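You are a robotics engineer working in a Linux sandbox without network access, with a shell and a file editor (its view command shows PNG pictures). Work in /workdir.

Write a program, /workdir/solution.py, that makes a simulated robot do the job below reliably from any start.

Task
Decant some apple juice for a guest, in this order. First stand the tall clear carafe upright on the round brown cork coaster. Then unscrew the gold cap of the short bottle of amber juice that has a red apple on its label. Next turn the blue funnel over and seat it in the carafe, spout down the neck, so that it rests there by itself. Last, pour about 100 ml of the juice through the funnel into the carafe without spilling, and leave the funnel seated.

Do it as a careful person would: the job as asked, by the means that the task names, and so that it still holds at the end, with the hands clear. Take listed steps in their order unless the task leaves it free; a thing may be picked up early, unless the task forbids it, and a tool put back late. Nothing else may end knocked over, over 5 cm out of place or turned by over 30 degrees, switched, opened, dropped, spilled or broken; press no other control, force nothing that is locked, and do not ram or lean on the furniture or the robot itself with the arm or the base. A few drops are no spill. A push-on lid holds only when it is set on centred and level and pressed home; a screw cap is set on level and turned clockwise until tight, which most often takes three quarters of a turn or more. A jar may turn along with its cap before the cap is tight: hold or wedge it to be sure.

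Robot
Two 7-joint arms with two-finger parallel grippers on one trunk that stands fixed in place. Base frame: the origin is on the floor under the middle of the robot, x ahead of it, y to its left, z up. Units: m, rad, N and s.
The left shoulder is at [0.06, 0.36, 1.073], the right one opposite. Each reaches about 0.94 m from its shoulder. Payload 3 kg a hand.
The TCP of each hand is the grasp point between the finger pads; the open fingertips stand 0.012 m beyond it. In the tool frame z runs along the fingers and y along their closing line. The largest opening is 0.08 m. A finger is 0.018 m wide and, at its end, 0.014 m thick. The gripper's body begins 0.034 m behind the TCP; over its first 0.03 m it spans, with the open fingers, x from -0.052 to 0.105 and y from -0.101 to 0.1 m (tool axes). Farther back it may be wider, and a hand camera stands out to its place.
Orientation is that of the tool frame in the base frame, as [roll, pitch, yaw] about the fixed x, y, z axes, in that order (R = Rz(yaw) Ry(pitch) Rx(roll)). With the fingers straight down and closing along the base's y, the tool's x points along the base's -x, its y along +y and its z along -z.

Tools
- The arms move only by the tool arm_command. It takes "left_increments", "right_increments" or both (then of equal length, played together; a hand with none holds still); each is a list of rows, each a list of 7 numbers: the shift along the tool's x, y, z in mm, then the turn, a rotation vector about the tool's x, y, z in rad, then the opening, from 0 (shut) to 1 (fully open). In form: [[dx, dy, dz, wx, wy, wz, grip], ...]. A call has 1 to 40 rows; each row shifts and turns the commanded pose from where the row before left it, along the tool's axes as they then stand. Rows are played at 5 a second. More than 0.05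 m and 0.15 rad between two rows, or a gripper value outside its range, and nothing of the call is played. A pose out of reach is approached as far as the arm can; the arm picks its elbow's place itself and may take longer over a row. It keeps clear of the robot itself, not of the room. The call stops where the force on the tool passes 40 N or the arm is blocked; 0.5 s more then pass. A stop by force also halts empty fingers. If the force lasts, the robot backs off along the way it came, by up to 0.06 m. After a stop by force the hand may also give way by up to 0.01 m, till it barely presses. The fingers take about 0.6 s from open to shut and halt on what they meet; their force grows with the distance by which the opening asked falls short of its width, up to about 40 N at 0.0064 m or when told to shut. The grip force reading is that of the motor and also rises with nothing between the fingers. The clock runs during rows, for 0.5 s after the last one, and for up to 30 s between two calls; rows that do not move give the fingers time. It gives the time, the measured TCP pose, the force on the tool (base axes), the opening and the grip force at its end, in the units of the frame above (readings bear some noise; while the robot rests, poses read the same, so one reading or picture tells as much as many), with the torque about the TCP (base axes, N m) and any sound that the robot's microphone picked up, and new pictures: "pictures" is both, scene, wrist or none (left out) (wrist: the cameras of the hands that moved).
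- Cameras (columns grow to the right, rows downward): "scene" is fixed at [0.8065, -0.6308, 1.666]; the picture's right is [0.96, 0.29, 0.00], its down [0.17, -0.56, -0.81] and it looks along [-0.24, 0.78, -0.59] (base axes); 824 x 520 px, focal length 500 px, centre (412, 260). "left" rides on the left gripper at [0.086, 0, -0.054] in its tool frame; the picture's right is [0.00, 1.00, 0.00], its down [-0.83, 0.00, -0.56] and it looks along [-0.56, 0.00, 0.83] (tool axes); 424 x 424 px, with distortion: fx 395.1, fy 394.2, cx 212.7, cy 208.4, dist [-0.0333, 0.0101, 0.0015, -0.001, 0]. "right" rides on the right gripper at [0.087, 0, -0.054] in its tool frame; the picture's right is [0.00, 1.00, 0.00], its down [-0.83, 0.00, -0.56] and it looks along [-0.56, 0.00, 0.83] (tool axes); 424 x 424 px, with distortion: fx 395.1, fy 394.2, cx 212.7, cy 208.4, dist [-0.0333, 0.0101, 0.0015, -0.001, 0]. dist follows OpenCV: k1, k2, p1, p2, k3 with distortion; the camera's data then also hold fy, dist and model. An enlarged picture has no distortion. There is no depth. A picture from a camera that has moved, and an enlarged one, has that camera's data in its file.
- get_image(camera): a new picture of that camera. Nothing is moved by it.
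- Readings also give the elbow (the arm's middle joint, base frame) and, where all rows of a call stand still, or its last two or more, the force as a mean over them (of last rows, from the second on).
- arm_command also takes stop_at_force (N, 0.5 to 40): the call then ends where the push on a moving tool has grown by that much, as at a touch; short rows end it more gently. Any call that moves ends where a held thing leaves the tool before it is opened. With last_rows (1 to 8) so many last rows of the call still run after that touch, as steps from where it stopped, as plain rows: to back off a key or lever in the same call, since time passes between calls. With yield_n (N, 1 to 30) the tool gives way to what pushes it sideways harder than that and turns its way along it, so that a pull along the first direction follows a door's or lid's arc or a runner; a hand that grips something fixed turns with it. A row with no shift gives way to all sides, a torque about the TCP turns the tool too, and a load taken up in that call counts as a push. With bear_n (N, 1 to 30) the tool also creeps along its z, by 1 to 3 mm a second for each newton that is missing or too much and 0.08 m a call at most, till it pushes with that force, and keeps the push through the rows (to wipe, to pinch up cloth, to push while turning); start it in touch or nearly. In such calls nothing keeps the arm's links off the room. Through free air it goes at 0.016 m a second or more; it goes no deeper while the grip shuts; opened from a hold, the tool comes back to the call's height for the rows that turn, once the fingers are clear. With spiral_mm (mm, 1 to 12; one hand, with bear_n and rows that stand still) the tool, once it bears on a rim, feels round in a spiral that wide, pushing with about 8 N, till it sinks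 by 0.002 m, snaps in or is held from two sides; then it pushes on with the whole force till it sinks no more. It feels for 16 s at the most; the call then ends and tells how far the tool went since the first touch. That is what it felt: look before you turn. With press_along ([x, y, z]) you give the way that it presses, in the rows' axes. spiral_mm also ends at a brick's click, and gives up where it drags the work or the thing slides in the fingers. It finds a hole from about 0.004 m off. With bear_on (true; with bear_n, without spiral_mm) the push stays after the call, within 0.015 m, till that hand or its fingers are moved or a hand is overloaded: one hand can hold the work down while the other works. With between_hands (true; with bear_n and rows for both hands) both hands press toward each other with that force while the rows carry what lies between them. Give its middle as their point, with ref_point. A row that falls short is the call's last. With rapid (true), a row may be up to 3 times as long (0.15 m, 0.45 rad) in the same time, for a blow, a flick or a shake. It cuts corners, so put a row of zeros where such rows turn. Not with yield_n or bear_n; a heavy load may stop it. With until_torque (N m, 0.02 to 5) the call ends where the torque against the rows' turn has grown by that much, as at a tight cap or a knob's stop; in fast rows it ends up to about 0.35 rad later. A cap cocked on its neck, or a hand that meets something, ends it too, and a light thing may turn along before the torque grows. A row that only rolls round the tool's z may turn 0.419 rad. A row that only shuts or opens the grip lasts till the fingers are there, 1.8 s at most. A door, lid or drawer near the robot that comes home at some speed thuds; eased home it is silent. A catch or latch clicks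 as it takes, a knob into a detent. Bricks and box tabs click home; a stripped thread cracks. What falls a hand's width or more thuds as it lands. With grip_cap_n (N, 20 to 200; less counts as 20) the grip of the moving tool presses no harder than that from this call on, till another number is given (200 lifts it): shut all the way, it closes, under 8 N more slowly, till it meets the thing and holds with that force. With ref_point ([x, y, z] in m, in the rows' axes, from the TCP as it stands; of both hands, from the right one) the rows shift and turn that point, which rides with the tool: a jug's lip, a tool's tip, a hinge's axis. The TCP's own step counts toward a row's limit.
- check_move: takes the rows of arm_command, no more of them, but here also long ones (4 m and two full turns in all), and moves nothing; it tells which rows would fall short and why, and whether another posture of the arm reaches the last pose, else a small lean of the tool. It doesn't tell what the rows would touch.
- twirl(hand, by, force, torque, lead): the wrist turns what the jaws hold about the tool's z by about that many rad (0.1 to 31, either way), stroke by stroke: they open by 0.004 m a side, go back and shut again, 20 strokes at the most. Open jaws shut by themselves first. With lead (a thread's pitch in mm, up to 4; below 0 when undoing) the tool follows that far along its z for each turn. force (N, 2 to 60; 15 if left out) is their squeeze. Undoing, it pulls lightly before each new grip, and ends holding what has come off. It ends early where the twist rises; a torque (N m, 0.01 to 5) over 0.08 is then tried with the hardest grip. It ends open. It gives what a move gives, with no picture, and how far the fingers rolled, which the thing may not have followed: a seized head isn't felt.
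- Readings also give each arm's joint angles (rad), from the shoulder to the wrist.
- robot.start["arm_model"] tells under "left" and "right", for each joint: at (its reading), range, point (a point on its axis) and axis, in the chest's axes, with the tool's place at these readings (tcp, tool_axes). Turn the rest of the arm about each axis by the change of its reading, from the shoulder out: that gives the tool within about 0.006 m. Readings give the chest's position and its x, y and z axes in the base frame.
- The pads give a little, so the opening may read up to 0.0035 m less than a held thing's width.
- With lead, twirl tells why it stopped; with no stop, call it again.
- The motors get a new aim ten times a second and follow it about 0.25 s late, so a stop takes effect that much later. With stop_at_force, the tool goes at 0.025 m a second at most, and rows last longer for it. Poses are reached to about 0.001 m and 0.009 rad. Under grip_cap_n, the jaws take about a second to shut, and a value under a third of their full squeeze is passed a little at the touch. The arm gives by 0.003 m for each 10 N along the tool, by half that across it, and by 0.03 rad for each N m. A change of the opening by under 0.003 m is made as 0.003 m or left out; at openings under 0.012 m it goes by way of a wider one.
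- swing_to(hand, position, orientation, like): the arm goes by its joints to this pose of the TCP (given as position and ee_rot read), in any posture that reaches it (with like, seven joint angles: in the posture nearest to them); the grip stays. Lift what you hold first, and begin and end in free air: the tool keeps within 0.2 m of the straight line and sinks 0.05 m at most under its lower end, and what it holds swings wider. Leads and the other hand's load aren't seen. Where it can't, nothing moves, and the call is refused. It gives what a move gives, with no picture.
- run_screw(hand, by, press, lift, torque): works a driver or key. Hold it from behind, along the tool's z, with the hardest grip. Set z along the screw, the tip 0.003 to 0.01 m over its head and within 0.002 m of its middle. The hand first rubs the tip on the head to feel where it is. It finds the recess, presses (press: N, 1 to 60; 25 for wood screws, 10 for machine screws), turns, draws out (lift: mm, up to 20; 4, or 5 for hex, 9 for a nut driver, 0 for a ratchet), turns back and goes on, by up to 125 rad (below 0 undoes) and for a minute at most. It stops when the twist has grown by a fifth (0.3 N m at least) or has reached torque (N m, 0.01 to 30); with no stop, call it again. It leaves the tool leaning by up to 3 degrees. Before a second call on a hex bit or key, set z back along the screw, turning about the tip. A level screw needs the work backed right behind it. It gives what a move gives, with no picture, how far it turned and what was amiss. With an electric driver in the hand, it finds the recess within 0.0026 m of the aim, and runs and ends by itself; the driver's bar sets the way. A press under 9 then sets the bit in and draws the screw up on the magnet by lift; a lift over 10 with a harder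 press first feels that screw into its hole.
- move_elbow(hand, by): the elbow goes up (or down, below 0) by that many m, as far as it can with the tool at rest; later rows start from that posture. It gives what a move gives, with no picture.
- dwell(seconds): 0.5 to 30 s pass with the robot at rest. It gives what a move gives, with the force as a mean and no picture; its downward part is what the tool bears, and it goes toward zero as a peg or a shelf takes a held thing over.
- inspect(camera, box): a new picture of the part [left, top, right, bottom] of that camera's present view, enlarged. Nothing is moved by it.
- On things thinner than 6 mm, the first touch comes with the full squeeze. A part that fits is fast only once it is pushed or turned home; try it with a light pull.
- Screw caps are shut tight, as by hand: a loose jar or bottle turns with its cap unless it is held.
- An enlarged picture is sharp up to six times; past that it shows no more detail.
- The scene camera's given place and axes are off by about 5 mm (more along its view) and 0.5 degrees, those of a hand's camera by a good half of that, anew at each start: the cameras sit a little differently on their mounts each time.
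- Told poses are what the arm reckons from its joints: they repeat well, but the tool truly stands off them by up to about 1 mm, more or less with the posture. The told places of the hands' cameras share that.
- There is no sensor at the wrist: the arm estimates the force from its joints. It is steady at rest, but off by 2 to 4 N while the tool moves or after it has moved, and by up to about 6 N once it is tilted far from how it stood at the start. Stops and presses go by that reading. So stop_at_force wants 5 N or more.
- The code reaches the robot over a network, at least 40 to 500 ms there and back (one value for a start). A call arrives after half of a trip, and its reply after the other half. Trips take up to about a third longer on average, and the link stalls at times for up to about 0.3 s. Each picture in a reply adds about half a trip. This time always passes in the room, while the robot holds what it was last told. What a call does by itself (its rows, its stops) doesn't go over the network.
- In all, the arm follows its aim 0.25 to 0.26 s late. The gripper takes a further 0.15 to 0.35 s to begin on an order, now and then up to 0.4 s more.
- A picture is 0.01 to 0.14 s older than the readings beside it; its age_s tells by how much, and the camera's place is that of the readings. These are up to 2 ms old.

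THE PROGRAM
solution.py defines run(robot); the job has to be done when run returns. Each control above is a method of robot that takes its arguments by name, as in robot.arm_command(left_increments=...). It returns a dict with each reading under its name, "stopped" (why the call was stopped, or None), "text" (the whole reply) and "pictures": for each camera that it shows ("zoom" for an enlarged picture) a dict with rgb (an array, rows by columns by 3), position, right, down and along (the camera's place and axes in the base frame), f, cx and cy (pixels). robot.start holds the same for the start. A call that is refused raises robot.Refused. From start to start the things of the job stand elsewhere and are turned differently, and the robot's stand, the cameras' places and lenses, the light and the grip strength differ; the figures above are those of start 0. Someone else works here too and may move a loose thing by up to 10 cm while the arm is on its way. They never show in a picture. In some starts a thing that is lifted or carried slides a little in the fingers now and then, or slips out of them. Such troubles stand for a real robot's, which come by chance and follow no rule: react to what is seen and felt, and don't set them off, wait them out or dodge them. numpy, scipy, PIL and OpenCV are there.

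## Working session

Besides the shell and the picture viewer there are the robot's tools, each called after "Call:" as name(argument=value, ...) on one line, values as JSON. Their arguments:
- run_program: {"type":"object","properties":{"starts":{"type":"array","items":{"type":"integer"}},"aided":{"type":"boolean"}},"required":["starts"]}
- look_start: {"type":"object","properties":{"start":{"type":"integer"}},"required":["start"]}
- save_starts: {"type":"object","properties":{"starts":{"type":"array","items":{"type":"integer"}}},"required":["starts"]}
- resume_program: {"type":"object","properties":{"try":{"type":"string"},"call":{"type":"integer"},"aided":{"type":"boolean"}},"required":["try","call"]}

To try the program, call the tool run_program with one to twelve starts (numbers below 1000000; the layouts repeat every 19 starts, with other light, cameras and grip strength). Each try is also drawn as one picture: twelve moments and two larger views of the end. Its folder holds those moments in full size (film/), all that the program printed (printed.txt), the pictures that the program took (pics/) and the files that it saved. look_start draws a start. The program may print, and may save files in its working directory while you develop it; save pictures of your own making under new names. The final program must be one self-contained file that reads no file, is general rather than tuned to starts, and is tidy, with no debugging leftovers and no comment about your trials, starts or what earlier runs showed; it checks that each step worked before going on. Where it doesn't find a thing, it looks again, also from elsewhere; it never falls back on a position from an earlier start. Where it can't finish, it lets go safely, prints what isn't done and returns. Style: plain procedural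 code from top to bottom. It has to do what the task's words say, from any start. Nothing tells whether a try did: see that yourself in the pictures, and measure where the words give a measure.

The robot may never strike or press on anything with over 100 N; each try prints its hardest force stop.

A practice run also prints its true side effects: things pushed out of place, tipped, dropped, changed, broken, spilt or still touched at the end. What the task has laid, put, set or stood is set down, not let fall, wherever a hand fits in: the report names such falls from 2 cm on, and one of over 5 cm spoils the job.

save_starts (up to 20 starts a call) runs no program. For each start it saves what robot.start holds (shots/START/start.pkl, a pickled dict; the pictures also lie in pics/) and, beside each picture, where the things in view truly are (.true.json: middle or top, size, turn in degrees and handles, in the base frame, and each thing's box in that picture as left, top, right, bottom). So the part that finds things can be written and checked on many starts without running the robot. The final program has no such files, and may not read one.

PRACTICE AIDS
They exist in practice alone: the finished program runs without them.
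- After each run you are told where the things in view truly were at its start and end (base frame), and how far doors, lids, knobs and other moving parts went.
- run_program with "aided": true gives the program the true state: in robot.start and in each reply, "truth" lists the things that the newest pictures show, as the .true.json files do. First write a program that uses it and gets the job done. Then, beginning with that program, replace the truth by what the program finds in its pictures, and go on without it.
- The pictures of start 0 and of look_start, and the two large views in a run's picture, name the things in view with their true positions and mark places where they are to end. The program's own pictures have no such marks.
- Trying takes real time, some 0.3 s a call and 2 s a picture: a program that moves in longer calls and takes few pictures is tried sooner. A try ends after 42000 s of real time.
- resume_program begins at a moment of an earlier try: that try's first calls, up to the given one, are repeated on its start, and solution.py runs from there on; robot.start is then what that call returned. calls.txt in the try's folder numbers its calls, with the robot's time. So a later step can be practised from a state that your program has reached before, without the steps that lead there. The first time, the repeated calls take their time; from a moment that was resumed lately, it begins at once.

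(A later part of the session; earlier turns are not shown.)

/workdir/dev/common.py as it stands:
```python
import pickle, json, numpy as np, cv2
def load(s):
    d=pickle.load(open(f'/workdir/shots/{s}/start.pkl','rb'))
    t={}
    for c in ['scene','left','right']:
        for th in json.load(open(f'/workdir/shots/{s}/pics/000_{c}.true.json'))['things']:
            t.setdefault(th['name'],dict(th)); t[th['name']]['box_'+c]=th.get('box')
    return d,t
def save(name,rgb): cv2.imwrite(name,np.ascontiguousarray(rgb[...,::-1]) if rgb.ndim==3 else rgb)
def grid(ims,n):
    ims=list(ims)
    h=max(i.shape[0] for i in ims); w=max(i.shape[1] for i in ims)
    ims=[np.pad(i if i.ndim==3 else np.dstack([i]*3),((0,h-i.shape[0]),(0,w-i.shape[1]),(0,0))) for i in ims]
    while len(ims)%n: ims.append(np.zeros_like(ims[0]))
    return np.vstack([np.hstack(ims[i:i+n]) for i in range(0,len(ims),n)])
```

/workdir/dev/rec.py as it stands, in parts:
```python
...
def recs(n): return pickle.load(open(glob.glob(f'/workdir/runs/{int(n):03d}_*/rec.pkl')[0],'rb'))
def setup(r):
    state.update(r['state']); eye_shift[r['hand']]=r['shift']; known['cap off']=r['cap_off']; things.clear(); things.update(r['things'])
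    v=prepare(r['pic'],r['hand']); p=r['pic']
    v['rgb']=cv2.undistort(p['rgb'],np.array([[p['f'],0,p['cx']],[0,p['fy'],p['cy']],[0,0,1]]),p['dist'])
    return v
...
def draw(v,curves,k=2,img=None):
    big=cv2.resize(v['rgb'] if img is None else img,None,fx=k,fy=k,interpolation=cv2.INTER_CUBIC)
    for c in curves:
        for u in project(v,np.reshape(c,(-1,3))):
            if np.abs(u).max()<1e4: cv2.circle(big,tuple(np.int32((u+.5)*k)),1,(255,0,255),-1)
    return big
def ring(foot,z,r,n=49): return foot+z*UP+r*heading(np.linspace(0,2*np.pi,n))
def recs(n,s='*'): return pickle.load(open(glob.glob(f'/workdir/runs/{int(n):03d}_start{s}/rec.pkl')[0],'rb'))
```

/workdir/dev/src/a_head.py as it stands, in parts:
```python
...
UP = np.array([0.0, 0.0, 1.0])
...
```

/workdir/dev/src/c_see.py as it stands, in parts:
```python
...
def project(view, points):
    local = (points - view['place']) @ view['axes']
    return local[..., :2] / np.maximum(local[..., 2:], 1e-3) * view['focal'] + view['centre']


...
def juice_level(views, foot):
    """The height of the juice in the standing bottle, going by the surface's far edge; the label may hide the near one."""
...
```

Call:
run_program(starts=[0,1,3,4,5,6,10,12,13,16,17,18], aided=true)

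```text
start 0: the program ran to its end; ended at 489 s after 216 calls; force stops 1, the hardest at 49 N; side effects: spilled 5 ml or g; something was spilt; picture: runs/023_start0/film.png
truly, at the start (base frame, m): carafe middle [0.645, -0.03, 1.045], turned -90.0 degrees; coaster middle [0.729, 0.086, 0.923], turned -177.0 degrees; apple juice bottle middle [0.795, 0.304, 1.016], turned -71.0 degrees; funnel middle [0.765, -0.16, 0.982], turned -90.0 degrees
truly, at the end (base frame, m): carafe middle [0.728, 0.085, 1.051], turned -90.0 degrees; coaster middle [0.729, 0.086, 0.923], turned -177.0 degrees; apple juice bottle middle [0.697, 0.295, 1.017], turned -68.0 degrees; funnel middle [0.717, 0.085, 1.154], turned 165.0 degrees; apple juice bottle cap middle [0.743, 0.501, 0.93], turned 166.0 degrees; measuring teaspoon middle [0.899, 0.235, 0.923], turned -81.0 degrees; measuring jug middle [0.97, 0.423, 0.974], turned -78.0 degrees; measuring tablespoon middle [0.983, 0.226, 0.925], turned -86.0 degrees
 370.0 Setback: the left arm fell short of where it was sent
 374.6 While letting go: stopped in row 2 (left hand): the force on the tool passed its limit at 49 N (the readings are from after the 
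 412.9 Setback: the bottle is no longer where it was seen
 451.1 Setback: the bottle is no longer where it was seen
 489.0 Setback: the bottle is no longer where it was seen

start 1: the program ran to its end; ended at 418 s after 169 calls; force stops 0; side effects: none; picture: runs/023_start1/film.png
truly, at the start (base frame, m): carafe middle [0.595, -0.08, 1.045], turned -90.0 degrees; coaster middle [0.749, 0.059, 0.923], turned 170.0 degrees; apple juice bottle middle [0.622, 0.033, 1.016], turned 59.0 degrees; funnel middle [0.715, -0.21, 0.982], turned -90.0 degrees; apple juice bottle cap middle [0.622, 0.033, 1.106], turned 59.0 degrees
truly, at the end (base frame, m): carafe middle [0.749, 0.059, 1.051], turned -30.0 degrees; coaster middle [0.749, 0.059, 0.923], turned 170.0 degrees; apple juice bottle middle [0.59, -0.046, 1.016], turned 59.0 degrees; funnel middle [0.739, 0.051, 1.154], turned -150.0 degrees

start 3: the program ran to its end; ended at 365 s after 133 calls; force stops 0; side effects: none; picture: runs/023_start3/film.png
truly, at the start (base frame, m): carafe middle [0.595, -0.03, 1.045], turned -90.0 degrees; coaster middle [0.67, 0.136, 0.923], turned 145.0 degrees; apple juice bottle middle [0.727, 0.484, 1.016], turned 9.0 degrees; funnel middle [0.715, -0.16, 0.982], turned -90.0 degrees; apple juice bottle cap middle [0.727, 0.484, 1.106], turned 9.0 degrees
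truly, at the end (base frame, m): carafe middle [0.663, 0.139, 1.051], turned -90.0 degrees; coaster middle [0.67, 0.136, 0.923], turned 145.0 degrees; apple juice bottle middle [0.641, 0.348, 1.016], turned -14.0 degrees; funnel middle [0.994, -0.223, 0.949], turned -62.0 degrees; ice tongs middle [0.858, -0.415, 0.931], turned -87.0 degrees; cocktail strainer middle [0.994, -0.289, 0.927], turned -82.0 degrees; bar spoon middle [0.89, -0.011, 0.932], turned -95.0 degrees; shaker lid middle [1.185, -0.315, 1.07], turned -90.0 degrees; cocktail shaker middle [1.185, -0.315, 0.988], turned -90.0 degrees
 283.1 Setback: stopped in row 16 (right hand): the held thing left the tool; the commanded pose is now the measured one
 317.8 Setback: the right arm finds no clear way to pick the funnel up
 330.4 Setback: the left arm finds no clear way to get a view
 364.6 Setback: the right arm finds no clear way to pick the funnel up

start 4: the program ran to its end; ended at 446 s after 160 calls; force stops 0; side effects: none; picture: runs/023_start4/film.png
truly, at the start (base frame, m): carafe middle [0.545, -0.13, 1.045], turned -90.0 degrees; coaster middle [0.677, 0.039, 0.923], turned 136.0 degrees; apple juice bottle middle [0.697, 0.367, 1.016], turned -153.0 degrees; funnel middle [0.665, -0.26, 0.982], turned -90.0 degrees; apple juice bottle cap middle [0.697, 0.367, 1.106], turned -153.0 degrees
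truly, at the end (base frame, m): carafe middle [0.673, 0.039, 1.051], turned -71.0 degrees; coaster middle [0.677, 0.039, 0.923], turned 136.0 degrees; apple juice bottle middle [0.637, 0.3, 1.016], turned -172.0 degrees; funnel middle [0.664, 0.033, 1.154], turned -151.0 degrees

start 5: the program did not end by itself; ended at 11 s after 12 calls; force stops 0; side effects: none; picture: runs/023_start5/film.png
truly, at the start (base frame, m): carafe middle [0.545, -0.08, 1.045], turned -90.0 degrees; coaster middle [0.591, 0.049, 0.923], turned 177.0 degrees; apple juice bottle middle [0.692, 0.146, 1.016], turned 169.0 degrees; funnel middle [0.665, -0.21, 0.982], turned -90.0 degrees; apple juice bottle cap middle [0.692, 0.146, 1.106], turned 169.0 degrees
truly, at the end (base frame, m): carafe middle [0.545, -0.08, 1.045], turned -90.0 degrees; coaster middle [0.591, 0.049, 0.923], turned 177.0 degrees; apple juice bottle middle [0.692, 0.146, 1.016], turned 169.0 degrees; funnel middle [0.665, -0.21, 0.982], turned -90.0 degrees

start 6: the program ran to its end; ended at 582 s after 247 calls; force stops 0; side effects: none; picture: runs/023_start6/film.png
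truly, at the start (base frame, m): carafe middle [0.645, -0.03, 1.045], turned -90.0 degrees; coaster middle [0.826, 0.065, 0.923], turned -140.0 degrees; apple juice bottle middle [0.64, 0.451, 1.016], turned 69.0 degrees; funnel middle [0.765, -0.16, 0.982], turned -90.0 degrees
truly, at the end (base frame, m): carafe middle [0.824, 0.062, 1.051], turned -90.0 degrees; coaster middle [0.826, 0.065, 0.923], turned -140.0 degrees; apple juice bottle middle [0.693, 0.291, 1.016], turned 44.0 degrees; funnel middle [0.822, 0.052, 1.154], turned -106.0 degrees
 349.2 Setback: the bottle has slid too far in the hand
 484.1 Setback: stopped in row 6 (left hand): the held thing left the tool; the commanded pose is now the measured one

start 10: the program ran to its end; ended at 429 s after 165 calls; force stops 0; side effects: none; picture: runs/023_start10/film.png
truly, at the start (base frame, m): carafe middle [0.595, -0.03, 1.045], turned -90.0 degrees; coaster middle [0.627, 0.294, 0.923], turned -45.0 degrees; apple juice bottle middle [0.687, 0.493, 1.016], turned -102.0 degrees; funnel middle [0.715, -0.16, 0.982], turned -90.0 degrees; apple juice bottle cap middle [0.687, 0.493, 1.106], turned -102.0 degrees
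truly, at the end (base frame, m): carafe middle [0.628, 0.294, 1.051], turned -30.0 degrees; coaster middle [0.627, 0.294, 0.923], turned -44.0 degrees; apple juice bottle middle [0.589, 0.102, 1.016], turned -82.0 degrees; funnel middle [0.628, 0.292, 1.153], turned -118.0 degrees

start 12: the program ran to its end; ended at 370 s after 141 calls; force stops 0; side effects: none; picture: runs/023_start12/film.png
truly, at the start (base frame, m): carafe middle [0.595, -0.08, 1.045], turned -90.0 degrees; coaster middle [0.787, -0.008, 0.923], turned -79.0 degrees; apple juice bottle middle [0.559, 0.045, 1.016], turned -106.0 degrees; funnel middle [0.715, -0.21, 0.982], turned -90.0 degrees; apple juice bottle cap middle [0.559, 0.045, 1.106], turned -106.0 degrees
truly, at the end (base frame, m): carafe middle [0.786, -0.008, 1.051], turned -130.0 degrees; coaster middle [0.787, -0.008, 0.923], turned -79.0 degrees; apple juice bottle middle [0.558, 0.045, 1.016], turned -109.0 degrees; funnel middle [0.777, -0.017, 1.154], turned -136.0 degrees

start 13: the program ran to its end; ended at 450 s after 172 calls; force stops 0; side effects: none; picture: runs/023_start13/film.png
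truly, at the start (base frame, m): carafe middle [0.545, -0.13, 1.045], turned -90.0 degrees; coaster middle [0.712, -0.089, 0.923], turned 49.0 degrees; apple juice bottle middle [0.683, 0.194, 1.016], turned -146.0 degrees; funnel middle [0.665, -0.26, 0.982], turned -90.0 degrees
truly, at the end (base frame, m): carafe middle [0.712, -0.088, 1.051], turned -90.0 degrees; coaster middle [0.712, -0.089, 0.923], turned 49.0 degrees; apple juice bottle middle [0.684, 0.195, 1.016], turned -148.0 degrees; funnel middle [0.702, -0.091, 1.153], turned -166.0 degrees

start 16: the program ran to its end; ended at 511 s after 210 calls; force stops 0; side effects: none; picture: runs/023_start16/film.png
truly, at the start (base frame, m): carafe middle [0.645, -0.08, 1.045], turned -90.0 degrees; coaster middle [0.735, 0.086, 0.923], turned -121.0 degrees; apple juice bottle middle [0.684, 0.283, 1.016], turned -134.0 degrees; funnel middle [0.765, -0.21, 0.982], turned -90.0 degrees; apple juice bottle cap middle [0.684, 0.283, 1.106], turned -134.0 degrees
truly, at the end (base frame, m): carafe middle [0.73, 0.086, 1.051], turned -90.0 degrees; coaster middle [0.735, 0.086, 0.923], turned -121.0 degrees; apple juice bottle middle [0.686, 0.287, 1.016], turned -126.0 degrees; funnel middle [0.719, 0.081, 1.154], turned -164.0 degrees

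start 17: the program ran to its end; ended at 575 s after 230 calls; force stops 0; side effects: none; picture: runs/023_start17/film.png
truly, at the start (base frame, m): carafe middle [0.645, -0.03, 1.045], turned -90.0 degrees; coaster middle [0.729, 0.178, 0.923], turned 96.0 degrees; apple juice bottle middle [0.617, 0.243, 1.016], turned -94.0 degrees; funnel middle [0.765, -0.16, 0.982], turned -90.0 degrees; apple juice bottle cap middle [0.617, 0.243, 1.106], turned -94.0 degrees
truly, at the end (base frame, m): carafe middle [0.732, 0.179, 1.051], turned -107.0 degrees; coaster middle [0.729, 0.178, 0.923], turned 96.0 degrees; apple juice bottle middle [0.66, -0.011, 1.016], turned -126.0 degrees; funnel middle [0.728, 0.176, 1.153], turned -140.0 degrees; bar spoon middle [0.94, -0.011, 0.932], turned -95.0 degrees; apple juice bottle cap middle [0.641, 0.351, 0.93], turned 99.0 degrees; measuring teaspoon middle [0.899, 0.235, 0.923], turned -81.0 degrees
 446.2 Setback: the bottle is no longer where it was seen
 489.3 Setback: the bottle is no longer where it was seen
 531.6 Setback: the bottle is no longer where it was seen
 574.6 Setback: the bottle is no longer where it was seen

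start 18: the program ran to its end; ended at 370 s after 141 calls; force stops 0; side effects: none; picture: runs/023_start18/film.png
truly, at the start (base frame, m): carafe middle [0.545, -0.03, 1.045], turned -90.0 degrees; coaster middle [0.701, 0.015, 0.923], turned -23.0 degrees; apple juice bottle middle [0.604, 0.353, 1.016], turned -103.0 degrees; funnel middle [0.665, -0.16, 0.982], turned -90.0 degrees; apple juice bottle cap middle [0.604, 0.353, 1.106], turned -103.0 degrees
truly, at the end (base frame, m): carafe middle [0.7, 0.016, 1.051], turned -90.0 degrees; coaster middle [0.701, 0.015, 0.923], turned -23.0 degrees; apple juice bottle middle [0.605, 0.352, 1.016], turned -103.0 degrees; funnel middle [0.691, 0.011, 1.154], turned -151.0 degrees
```

```bash
cd /workdir/runs; cat > ../dev/sl.sh <<'E'
sed 's/stopped in row \([0-9]*\) ([a-z]* hand): the force on the tool changed by as muc\?h\?/touch \1/; s/  */ /g; s/apple juice //' | cut -c1-${1:-170}
E
for s in 0 1 4 6 10 12 13 16 17 18; do echo "== $s: $(grep -E "level" 023_start$s/log.txt | sed 's/.*level \[[0-9, ]*\]//' | tr '\n' ';') $(grep -o 'real [0-9]*' 023_start$s/log.txt)"; done; echo; tail -3 023_start5/log.txt | cut -c1-200; tail -3 023_start5/calls.txt; cat 023_start5/printed.txt | tail -3; echo; grep -B8 -A7 "fell short" 023_start0/log.txt | sh ../dev/sl.sh; grep -B3 "no longer" 023_start0/log.txt | head -4 | sh ../dev/sl.sh; grep -B3 "no longer" 023_start17/log.txt | head -4 | sh ../dev/sl.sh; free -g | head -2
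```

```text
== 0:  0.0950 [0.0955, 0.095] 221 ml; real 1508
== 1:  0.0940 [0.0935, 0.094] 219 ml; 0.0280 [0.0285, 0.0185] 59 ml; real 1473
== 4:  0.1120 [0.1115, 0.112] 262 ml; 0.0730 [0.073, 0.072] 168 ml; real 1442
== 6:  0.0985 [0.0985, 0.0985] 230 ml; 0.0960 [0.096, 0.096] 224 ml; 0.0640 [0.064, 0.0635] 146 ml; 0.0605 [0.0605, 0.0605] 137 ml; 0.0615 [0.062, 0.0615] 140 ml; 0.0540 [0.055, 0.053] 122 ml; real 1784
== 10:  0.0925 [0.0925, 0.0925] 215 ml; 0.0480 [0.0505, 0.0465] 107 ml; real 1458
== 12:  0.0890 [0.089, 0.0895] 207 ml; 0.0490 [0.0495, 0.0475] 110 ml; real 1364
== 13:  0.1065 [0.1065, 0.1065] 249 ml; 0.0750 [0.0745, 0.075] 173 ml; 0.0695 [0.07, 0.0695] 159 ml; 0.0625 [0.063, 0.0615] 142 ml; real 1575
== 16:  0.0970 [0.097, 0.0975] 226 ml; 0.0810 [0.081, 0.0855] 187 ml; 0.0570 [0.0565, 0.057] 129 ml; 0.0800 [0.0785, 0.081] 185 ml; 0.0525 [0.053, 0.0525] 118 ml; 0.0540 [0.0545, 0.054] 122 ml; real 1907
== 17:  0.0985 [0.0985, 0.1] 230 ml; 0.0815 [0.08, 0.083] 188 ml; real 1596
== 18:  0.0850 [0.085, 0.085] 197 ml; 0.0480 [0.0485, 0.048] 107 ml; real 1277

   0.0 plan right draw back [(0.38, -0.21, 1.46, -90), (0.38, -0.21, 1.46, -90)] [ 0.2 -0.3  0.2  1.5  0.1  1.9  0.4]
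   5.8 plan left draw back [(0.38, 0.22, 1.46, -90), (0.38, 0.22, 1.46, -90)] [ 0.2 -0.3  0.2  1.6  0.   1.9  0.4]
  10.6 notice coaster [0, 1] [0.85 0.67] [0.59  0.044 0.92 ] err [-0.6 -5.1]
10 10.6 s swing_to
11 10.6 s get_image
12 10.8 s get_image

 339.1 notice bottle [26] [0.62 0.62] [0.689 0.297 0.92 ] err [-2.9 -1.6]
 342.3 notice bottle [27] [0.4 0.37] [0.691 0.296 0.92 ] err [-1. -3.1]
 348.3 grip left bottle 0.0591 [-0.6, -0.7, -0.8]
 348.3 level [26, 27] 0.0950 [0.0955, 0.095] 221 ml
 351.3 truth bottle [0.692, 0.299, 1.016] -> [0.676, 0.266, 1.169] tilt 1
 351.3 notice turned funnel [28] [0.75 0.75] [0.726 0.083 1.091] err [ 9. -2.2]
 351.3 true lip [ 0.069 -0. 0.003] 1
 351.3 lip 28 [0.113 0. 0.003]
Setback: the left arm fell short of where it was sent
 374.6 >> left stopped in row 2 (left hand): the force on the tool passed its limit a [] to go [ -5.1 2.6 144.2] at [0.693 0.295 1.052] F [0.5, 0.4, -0.1] w 0.0504
While letting go: stopped in row 2 (left hand): the force on the tool passed its limit at 49 N (the readings are from after the stop); the commanded pose is now the measu
 375.7 >> left touch 2 [] to go [ -0.2 0. -73.7] at [0.693 0.295 1.052] F [0.8, -0.8, 0.0] w 0.0504
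 377.3 plan left draw back [(0.62, 0.28, 1.42, 15), (0.62, 0.28, 1.42, 15)] [ 0.2 0.1 0. 2.3 -2.6 1. -0.4]
 387.1 truth bottle [0.676, 0.266, 1.169] -> [0.697, 0.295, 1.017] tilt 0
 387.1 notice coaster [29, 30] [0.55 0.52 0.55 0.52] [0.73 0.085 0.92 ] err [ 0.7 -0.8]
 387.1 notice bottle [29, 30] [0.76 0.29 0.76 0.29] [0.695 0.294 0.92 ] err [-1.9 -1. ]
 407.0 plan left take the bottle [(0.69, 0.29, 1.0, 14), (0.69, 0.21, 1.25, 14)] [ 0.3 -0.5 -0. 2.2 -1.8 0.5 -1.4]
 410.0 notice bottle [32] [0.58 0.58] [0.694 0.293 0.92 ] err [-3.4 -2.1]
 412.9 notice bottle [33] [0.32 0.32] [0.678 0.28 0.92 ] err [-19.2 -15.2]
Setback: the bottle is no longer where it was seen
 439.6 plan right take the bottle [(0.66, -0.01, 1.0, 0), (0.64, 0.09, 1.25, -45)] [ 0.2 -0.3 0.4 2. -1.6 0.6 -1.4]
 442.9 notice bottle [33] [0.62 0.62] [ 0.66 -0.013 0.92 ] err [-0.3 -1.8]
 446.2 notice bottle [34] [0.33 0.32] [ 0.64 -0.013 0.92 ] err [-19.8 -1.8]
Setback: the bottle is no longer where it was seen
               total        used        free      shared  buff/cache   available
Mem:               3           0           3           0           0           3
```

```bash
cd /workdir/dev && grep -E ">>|true lip|Setback|grip right funnel" ../runs/023_start6/log.txt ../runs/023_start3/log.txt | sed 's/.*log.txt://; s/ at \[[^]]*\]//; s/ F \[[^]]*\]//' | sh sl.sh 130; cat > t13.py <<'E'
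from rec import *
ims=[]
for s in eval(sys.argv[2]):
    k=0
    for i,r in enumerate(recs(sys.argv[1],s)):
        a=[x for x in r['asked'] if x[0]=='level']
        if a:
            k+=1
            if k not in eval(sys.argv[3]): continue
            v=setup(r); l=juice_level([v],a[0][1]); c=project(v,a[0][1]+.065*UP); im=draw(v,[ring(a[0][1],l,.0278,25)],k=1.5); c=np.int32(c*1.5)
            im=np.pad(im,((200,200),(200,200),(0,0)))[c[1]+50:c[1]+350,c[0]+65:c[0]+335].copy(); cv2.putText(im,'%d:%d %.4f'%(s,i,l),(3,15),0,.55,(255,0,0),2); ims.append(im)
save('m.png',grid(ims,6))
E
python3 t13.py 23 "(1,4,6,10,12,13,16,17,18)" "(3,4)"
```

```text
 51.2 >> right touch 12 [] to go [-0.2 0.1 -7.9] w 0.055
 105.8 >> left touch 4 [] to go [ 0.7 -0.2 -27.8] w 0.0588
 189.5 >> left [] to go [-0.6 0.2 -0.1] w 0.0302
 197.8 >> left touch 11 [] to go [-0.4 0.3 -7.9] w 0.0302
 255.1 grip right funnel 0.0166 [3.2, 5.5, -3.9]
 304.0 >> left [] to go [-1.2 -0.4 0. ] w 0.003
 349.2 true lip [0.067 0. 0.007] 1
Setback: the bottle has slid too far in the hand
 368.6 >> left touch 22 [] to go [ -3.2 -1.3 -57.7] w 0.0509
 414.4 true lip [ 0.113 -0. 0.002] 0
 437.0 >> left touch 18 [] to go [-0.7 1.1 -7.9] w 0.0573
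 484.1 >> left stopped in row 6 (left hand): the held thing left the tool; the comman [] to go [ 80.8 -60.7 95.8] w 0.0344
Setback: stopped in row 6 (left hand): the held thing left the tool; the commanded pose is now the measured one
 497.3 >> left touch 40 [] to go [ 0.7 1.2 -109.9] w 0.0248
 542.6 true lip [ 0.113 -0. 0.003] 0
 564.0 >> left touch 13 [] to go [ -1.3 0.3 -21.6] w 0.0586
 57.1 >> right touch 5 [] to go [ -0.2 -1.2 -22.5] w 0.0603
 113.1 >> left touch 4 [] to go [ 0. 0.1 -28.7] w 0.0582
 198.9 >> left [] to go [0.3 0. 0.5] w 0.0304
 208.7 >> left touch 11 [] to go [-0.5 -0.5 -7.5] w 0.0303
 272.7 grip right funnel 0.0171 [1.0, -0.8, -1.1]
 283.1 >> right stopped in row 16 (right hand): the held thing left the tool; the comm ['heard: thud'] to go [0.5 0.6 0.2] w 0.004
Setback: stopped in row 16 (right hand): the held thing left the tool; the commanded pose is now the measured one
Setback: the right arm finds no clear way to pick the funnel up
Setback: the left arm finds no clear way to get a view
Setback: the right arm finds no clear way to pick the funnel up
```

View /workdir/dev/m.png

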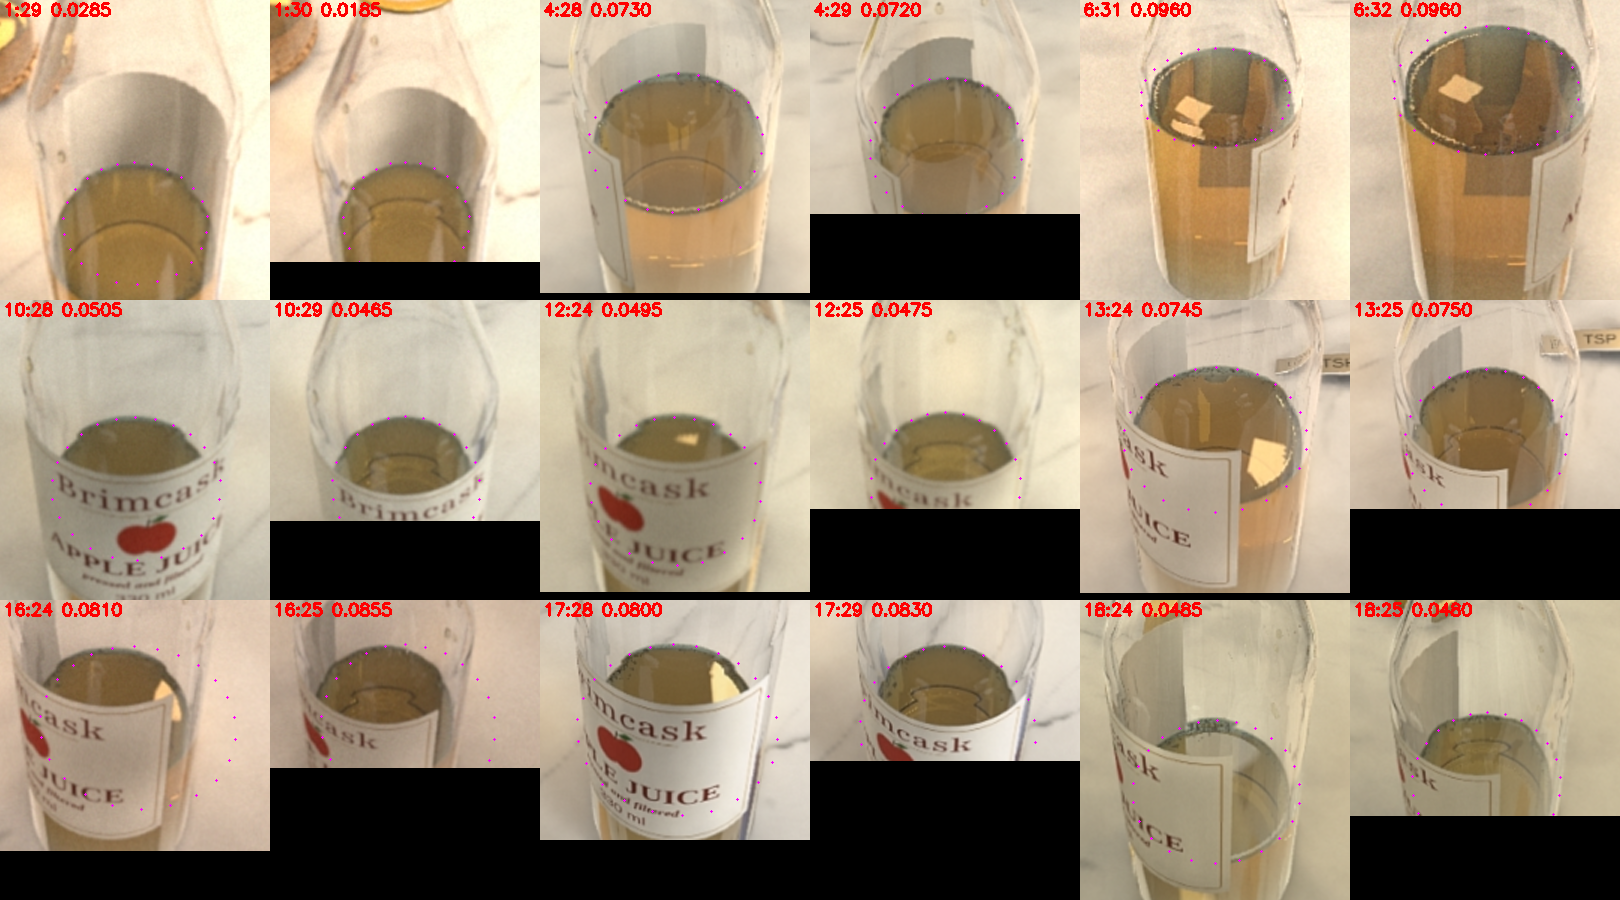

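```bash
cd /workdir/dev; wc -l src/*.py; cat src/a_head.py src/b_plan.py; cat build.sh
```

```text
  149 src/a_head.py
  166 src/b_plan.py
  193 src/c_see.py
  152 src/d_move.py
  504 src/e_steps.py
   89 src/z_debug.py
 1253 total
"""Decant apple juice: carafe onto the coaster, cap off, funnel into the carafe, pour 100 ml."""
import cv2
import numpy as np
from scipy.ndimage import map_coordinates
from scipy.spatial.transform import Rotation

UP = np.array([0.0, 0.0, 1.0])
OTHER = {'left': 'right', 'right': 'left'}
INWARD = {'left': -1, 'right': 1}   # the sign of a yaw toward the other arm's side
SHOULDER = {'left': np.array([.06, .36, 1.073]), 'right': np.array([.06, -.36, 1.073])}
COUNTER = 0.92   # height of the counter top
HOVER = 1.42     # a hand at this height is well above everything on the counter
LIFT = 0.02      # things are carried this far above the counter
YAWS = np.radians(np.arange(-90, 91, 15))

# The things as solids of revolution: (height, radius) from the foot up.
PROFILE = {
    'carafe': [(0, .049), (.113, .049), (.185, .026), (.205, .026), (.25, .037)],
    'coaster': [(0, .05), (.006, .05)],
    'bottle': [(0, .03), (.108, .03), (.163, .0155), (.196, .0155)],
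    'cap': [(0, .0155), (.02, .0155)],
    'funnel': [(0, .0575), (.008, .0575), (.075, .0085), (.125, .006)],
    'turned funnel': [(0, .006), (.05, .0085), (.117, .0575), (.125, .0575)],
    'fallen funnel': [(0, .115), (.02, .115), (.11, .05)],
}
# Where each is gripped from the side: height, the width that the jaws then read, and their greatest force.
GRIP = {'carafe': (.197, .055, 200), 'bottle': (.08, .058, 200), 'funnel': (.095, .016, 20)}
BOTTLE_INSIDE = [(.004, .0278), (.108, .0278), (.163, .0104), (.193, .0104)]
LIP = np.array([.113, 0, .003])   # the middle of the gripped bottle's lip in the tool frame
LYING_MOUTH, LYING_DIP = .0555, .42   # the fallen funnel: the height of its mouth's middle, and how its axis dips
SEAT = .2895     # height of the seated funnel's mouth above the carafe's foot
PORTION = 100.0  # ml
# How well a picture has to match for a thing to count as seen.
ENOUGH = {'carafe': .42, 'coaster': .35, 'bottle': .33, 'funnel': .2, 'turned funnel': .3, 'fallen funnel': .3}
# Views over the counter: hand, the y that it looks at, yaw. Each hand's first is where it is parked.
LOOKOUTS = [('left', .22, -.4), ('right', -.08, .55), ('left', .05, 0), ('right', -.25, 0), ('left', .45, 0),
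            ('right', .1, .9)]

# The hand as spheres (x, y, z, radius) in the tool frame, and the radii of spheres along the forearm.
HAND = np.array([(0, side * y, z, r) for side in (-1, 1) for y, z, r in [
    (.048, -.002, .015), (.053, -.024, .016), (.086, -.05, .022), (.02, -.06, .028), (.058, -.06, .028),
    (.075, -.09, .032), (.055, -.125, .035)]] + [
    (-.036, 0, -.055, .018), (-.036, 0, -.072, .018), (.093, 0, -.065, .022), (.06, 0, -.083, .014),
    (0, 0, -.095, .04), (0, 0, -.135, .048), (0, 0, -.19, .05), (0, 0, -.245, .05)])
FOREARM = np.array([.06, .056, .04, .06, .06, .08])
EMPTY = np.zeros((0, 4))
EYE, EYE_DIP = np.array([.086, 0, -.054]), .597   # the hand camera's place on the tool and its angle to it

state = {}                                # the newest readings
things = {}                               # name: where its foot stands
known = {'cap off': False, 'balked': 0}   # what has been found out and done so far
opening = {'left': .08, 'right': .08}     # what the jaws were last told
trail = {'left': [], 'right': []}         # the poses passed since the hand took what it holds
eye_shift = {'left': np.zeros(3), 'right': np.zeros(3)}
chance = np.random.default_rng(0)


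class Setback(Exception):
    """Something did not go as planned; the step may be tried again."""


class NoWay(Setback):
    """An arm cannot do something without coming too near a thing or its own limits."""


# ---------------------------------------------------------------- geometry

def pose(axes, position):
    frame = np.eye(4)
    frame[:3, :3], frame[:3, 3] = axes, position
    return frame


def turn(vector):
    return Rotation.from_rotvec(vector).as_matrix()


def turn_of(axes):
    return Rotation.from_matrix(axes).as_rotvec()


def unit(vector):
    return vector / (np.linalg.norm(vector, axis=-1, keepdims=True) + 1e-12)


def apart(a, b):
    """The level distance between two places."""
    return np.linalg.norm((a - b)[..., :2], axis=-1)


def heading(yaw):
    return np.stack([np.cos(yaw), np.sin(yaw), np.zeros_like(yaw)], -1)


def lattice(*ranges):
    return np.stack(np.meshgrid(*ranges, indexing='ij'), -1).reshape(-1, len(ranges)).astype(float)


def shifted(frame, by):
    return pose(frame[:3, :3], frame[:3, 3] + by)


def raised(frame, by):
    return shifted(frame, by * UP)


def backed(frame, by):
    return shifted(frame, -by * frame[:3, 2])


def above(frame, height=HOVER):
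    return raised(frame, max(0, height - frame[2, 3]))


def aloft(hand, frame):
    """The pose taken high up, and as far toward the shoulder as the arm's reach then needs."""
    arm = backed(above(frame), .21)[:3, 3] - SHOULDER[hand]
    excess = max(0, np.linalg.norm(arm[:2]) - np.sqrt(max(.1, .69 ** 2 - arm[2] ** 2)))
    return shifted(above(frame), -excess * unit(arm * [1, 1, 0]))


def aim(position, yaw, pitch=0.0, roll=0.0):
    """The tool pointing along yaw and down by pitch; without roll its camera is on top."""
    z = np.cos(pitch) * heading(yaw) - np.sin(pitch) * UP
    y = heading(yaw - np.pi / 2)
    return pose(np.column_stack([np.cross(y, z), y, z]) @ turn(roll * UP), position)


def gaze(target, yaw, pitch, distance):
    """The tool pose at which the hand's camera looks at the target along yaw and down by pitch."""
    tool = aim(backed(aim(target, yaw, pitch), distance)[:3, 3], yaw, pitch + EYE_DIP, np.pi)
    return shifted(tool, -tool[:3, :3] @ EYE)


def blend(a, b, share):
    return pose(a[:3, :3] @ turn(share * turn_of(a[:3, :3].T @ b[:3, :3])), a[:3, 3] + share * (b - a)[:3, 3])


def difference(a, b):
    """The distance and the angle between two poses."""
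    return np.linalg.norm((b - a)[:3, 3]), np.linalg.norm(turn_of(a[:3, :3].T @ b[:3, :3]))


def tcp(hand):
    return pose(Rotation.from_euler('xyz', state[hand + '_ee_rot']).as_matrix(), state[hand + '_position'])


def joints(hand):
    return np.array(state[hand + '_joint angles'])


# ---------------------------------------------------------------- planning

def chain(hand, postures):
    """For each posture: the tool's pose, a point on each joint's axis, and those axes."""
    model = state['arm_model'][hand]
    axes = np.tile(np.transpose(state['chest axes']), (len(postures), 1, 1))
    origin = np.tile(state['chest position'], (len(postures), 1))
    points, directions = [], []
    for j in range(7):
        axis, point = unit(np.array(model['axis'][j])), np.array(model['point'][j])
        points.append(axes @ point + origin)
        directions.append(axes @ axis)
        skew, angle = np.cross(np.eye(3), axis), (postures[:, j] - model['at'][j])[:, None, None]
        axes = axes @ (np.eye(3) + np.sin(angle) * skew + (1 - np.cos(angle)) * (skew @ skew))
        origin = points[-1] - axes @ point
    tools = np.tile(np.eye(4), (len(postures), 1, 1))
    tools[:, :3, :3], tools[:, :3, 3] = axes @ np.transpose(model['tool_axes']), axes @ np.array(model['tcp']) + origin
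    return tools, np.stack(points, 1), np.stack(directions, 1)


def solve(hand, goals, postures, steps, centring=0.0):
    """Damped least squares from these postures to the goals; gives the postures and what they miss by."""
    low, high = np.transpose(state['arm_model'][hand]['range'])
    for i in range(steps + 1):
        tools, points, directions = chain(hand, postures)
        miss = np.hstack([(goals - tools)[:, :3, 3], .3 * turn_of(goals[:, :3, :3] @ tools[:, :3, :3].swapaxes(1, 2))])
        if i == steps:
            return postures, np.linalg.norm(miss, axis=1)
        jacobian = np.concatenate([np.cross(directions, tools[:, None, :3, 3] - points), .3 * directions], 2)
        drift = -centring * (i < steps - 2) * ((2 * postures - low - high) / (high - low)) ** 3
        rest = (miss - np.einsum('nji,nj->ni', jacobian, drift))[..., None]
        step = drift + (jacobian @ np.linalg.solve(jacobian.swapaxes(1, 2) @ jacobian + 2e-4 * np.eye(6), rest))[..., 0]
        postures = np.clip(postures + step / np.maximum(1, np.abs(step).max(1, keepdims=True) / .4), low, high)


def lead_ins(hand, goals):
    """Ways high up from the present posture to each of the postures that reach a goal, and each way's goal."""
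    seeds = np.array([[0, 0, 0, 1.9, forearm, wrist, roll]
                      for forearm, wrist in ((-2, .8), (0, 1.2), (2, .8)) for roll in (-2.3, .3)])
    found, miss = solve(hand, np.repeat(goals, len(seeds), 0), np.tile(seeds, (len(goals), 1)), 50, .3)
    found = found.reshape(len(goals), -1, 7)
    repeated = np.triu(np.abs(found[:, :, None] - found[:, None]).max(3) < .5, 1).any(1)
    which, seed = np.nonzero((miss.reshape(len(goals), -1) < .002) & ~repeated)
    stages = np.linspace(joints(hand), found[which, seed], 7, axis=1)
    ways = chain(hand, stages.reshape(-1, 7))[0].reshape(-1, 7, 4, 4)
    ways[..., 2, 3] = np.maximum(ways[..., 2, 3], min(tcp(hand)[2, 3], HOVER) - .03)
    ways[:, 0], ways[:, -1] = tcp(hand), goals[which]
    return ways, which


def spheres(hand, postures, load=EMPTY):
    """Centres and radii of spheres that cover the forearm, the hand and last its load."""
    tools, points, directions = chain(hand, postures)
    wrist, elbow, aside = points[:, 5], points[:, 3], directions[:, 5]
    back = directions[:, 4] * np.sign(np.sum(directions[:, 4] * (elbow - wrist), 1, keepdims=True))
    arm = [wrist + a * aside + b * back for a, b in ((0, 0), (.075, 0), (.075, .1), (.03, .19), (0, .29))] + [elbow]
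    riding = np.vstack([HAND, load])
    centres = riding[:, :3] @ tools[:, :3, :3].swapaxes(1, 2) + tools[:, None, :3, 3]
    return np.concatenate([np.stack(arm, 1), centres], 1), np.concatenate([FOREARM, riding[:, 3]])


def distance_table(profile):
    """The distance to a solid of revolution by height (from 0.2 m under its foot) and radius, in 2 mm cells."""
    corners = np.array([(0, 0)] + [(r, z) for z, r in profile] + [(0, profile[-1][0])]) + [0, .2]
    free = cv2.fillPoly(np.full((400, 200), 255, np.uint8), [np.int32(np.round(corners / .002))], 0)
    return cv2.distanceTransform(free, cv2.DIST_L2, 0) * .002


DISTANCE = {name: distance_table(profile) for name, profile in PROFILE.items()}


def room(centres, radii, obstacles):
    """The least gap between each set of spheres and the obstacles."""
    gap = np.ones(centres.shape[:-1])
    for name, foot in obstacles.items():
        row = np.clip((centres[..., 2] - foot[2] + .201) / .002, 0, 399).astype(int)
        gap = np.minimum(gap, DISTANCE[name][row, np.minimum(apart(centres, foot) / .002, 199).astype(int)])
    return (gap - radii).min(-1)


def follow(hand, routes, postures, legs, alone):
    """Play routes of poses on the arm's model. Gives the end postures and the least margins: 1 is ample, 0 none.

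    legs gives the obstacles and the load for each stretch; alone leaves the other arm out."""
    low, high = np.transpose(state['arm_model'][hand]['range'])
    low = np.maximum(low, [-9, -9, -9, .5, -9, .1, -9])   # the elbow stays bent, the hand off the forearm
    (other,), other_radii = spheres(OTHER[hand], joints(OTHER[hand])[None])
    postures, margins = postures.copy(), np.full((len(routes), 6), 1.5)
    for leg, (obstacles, load) in enumerate(legs if len(routes) else []):
        a, b = routes[:, leg], routes[:, leg + 1]
        shift, twist = (b - a)[:, :3, 3], turn_of(a[:, :3, :3].swapaxes(1, 2) @ b[:, :3, :3])
        strides = np.maximum(np.linalg.norm(shift, axis=1) / .03, np.linalg.norm(twist, axis=1) / .15) + .1
        count = 1 + int(strides.max())
        for share in np.arange(1, count + 1) / count:
            live = margins.min(1) > 0
            if not live.any():
                return postures, margins
            goals = a[live]
            goals[:, :3, 3] += share * shift[live]
            goals[:, :3, :3] = goals[:, :3, :3] @ turn(share * twist[live])
            reached, miss = solve(hand, goals, postures[live], 2)
            centres, radii = spheres(hand, reached, load)
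            squares = (centres ** 2).sum(2)[..., None] + (other ** 2).sum(1) - 2 * centres @ other.T
            margins[live] = np.minimum(margins[live], np.column_stack([
                np.minimum(reached - low, high - reached).min(1) / .3,
                room(centres, radii, obstacles) / .03,
                ((centres[..., 2] - radii)[:, :len(radii) - len(load)].min(1) - COUNTER) / .02,
                (np.sqrt(np.abs(squares)) - other_radii - radii[:, None] + alone).min((1, 2)) / .04,
                2 - miss / .002,
                (.6 - np.abs(reached - postures[live]).max(1) * count / strides[live]) / .25]))
            postures[live] = reached
    return postures, margins


def rate(hand, routes, legs, alone=False):
    """A score for each route (about 1 is good, 0 impossible) and the poses that lead to its beginning."""
    routes, now = np.array(routes), joints(hand)
    beginnings, index = np.unique(routes[:, 0].round(6), axis=0, return_inverse=True)
    if np.allclose(beginnings, tcp(hand), atol=1e-4):
        leads, goal = beginnings[:1, None], np.zeros(1)
    else:
        leads, goal = lead_ins(hand, beginnings)
    arrived, early = follow(hand, leads, np.tile(now, (len(leads), 1)), [(besides(), EMPTY)] * (leads.shape[1] - 1), False)
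    which, lead = np.nonzero((index.reshape(-1, 1) == goal) & (early.min(1) > 0))
    margins = np.minimum(early[lead], follow(hand, routes[which], arrived[lead], legs, alone)[1]).clip(0)
    total = np.minimum(margins.min(1), 1) * (1 + .1 * margins.mean(1) - .01 * np.abs(arrived[lead] - now).sum(1))
    scores, ways = np.zeros(len(routes)), [[] for _ in routes]
    for i in np.argsort(total):
        scores[which[i]], ways[which[i]] = total[i], list(leads[lead[i], 1:])
    return scores, ways


def besides(*names):
    return {name: foot for name, foot in things.items() if name not in names + ('coaster',)}


def side_grasp(name, foot, yaw, roll=0.0):
    return backed(aim(foot + GRIP[name][0] * UP, yaw, 0, roll), .003)


def load_of(name):
    """A thing in a side grasp as spheres in the tool frame."""
    heights, radii = np.transpose(PROFILE[name])
    levels = np.linspace(.01, heights[-1] - .01, 7)
    return np.array([(z - GRIP[name][0], 0, .003, np.interp(z, heights, radii)) for z in levels])


def way_in(hand, grasp):
    """From high up to a grasp, by two poses from which the hand's camera sees the thing."""
    return [aloft(hand, backed(grasp, .11)), raised(backed(grasp, .11), .08), raised(backed(grasp, .07), .055), grasp]


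def way_out(hand, grasp):
    return [backed(grasp, .075), aloft(hand, backed(grasp, .075))]


def carries(start, end):
    """Ways (cost, poses) from a grasp to over another pose: low and straight, low and bent to a side, or high."""
    aside = np.cross(UP, unit((end - start)[:3, 3]))
    for bend, height in ((0, LIFT), (.06, LIFT), (-.06, LIFT), (.12, LIFT), (-.12, LIFT), (0, .29)):
        way = [start] + [shifted(blend(start, end, share), bend * aside) for share in (.15, .85)] + [end]
        depths = [frame[0, 3] for frame in way]
        stray = max(0, known['edge'] + .04 - min(depths)) + max(depths) - max(depths[0], depths[-1])
        yield abs(bend) + 5 * stray + 2 * height, [raised(frame, height) for frame in way]
#!/bin/bash
# usage: build.sh final | build.sh POUR HELP [extra file]
cd /workdir/dev
if [ "$1" = final ]; then cat src/[a-e]_*.py > ../solution.py; else (cat src/[a-e]_*.py src/z_debug.py; echo "POUR, HELP = $1, $2"; [ -n "$3" ] && cat $3) > ../solution.py; fi
python3 -m py_compile ../solution.py && wc -l ../solution.py; rm -rf ../__pycache__
```

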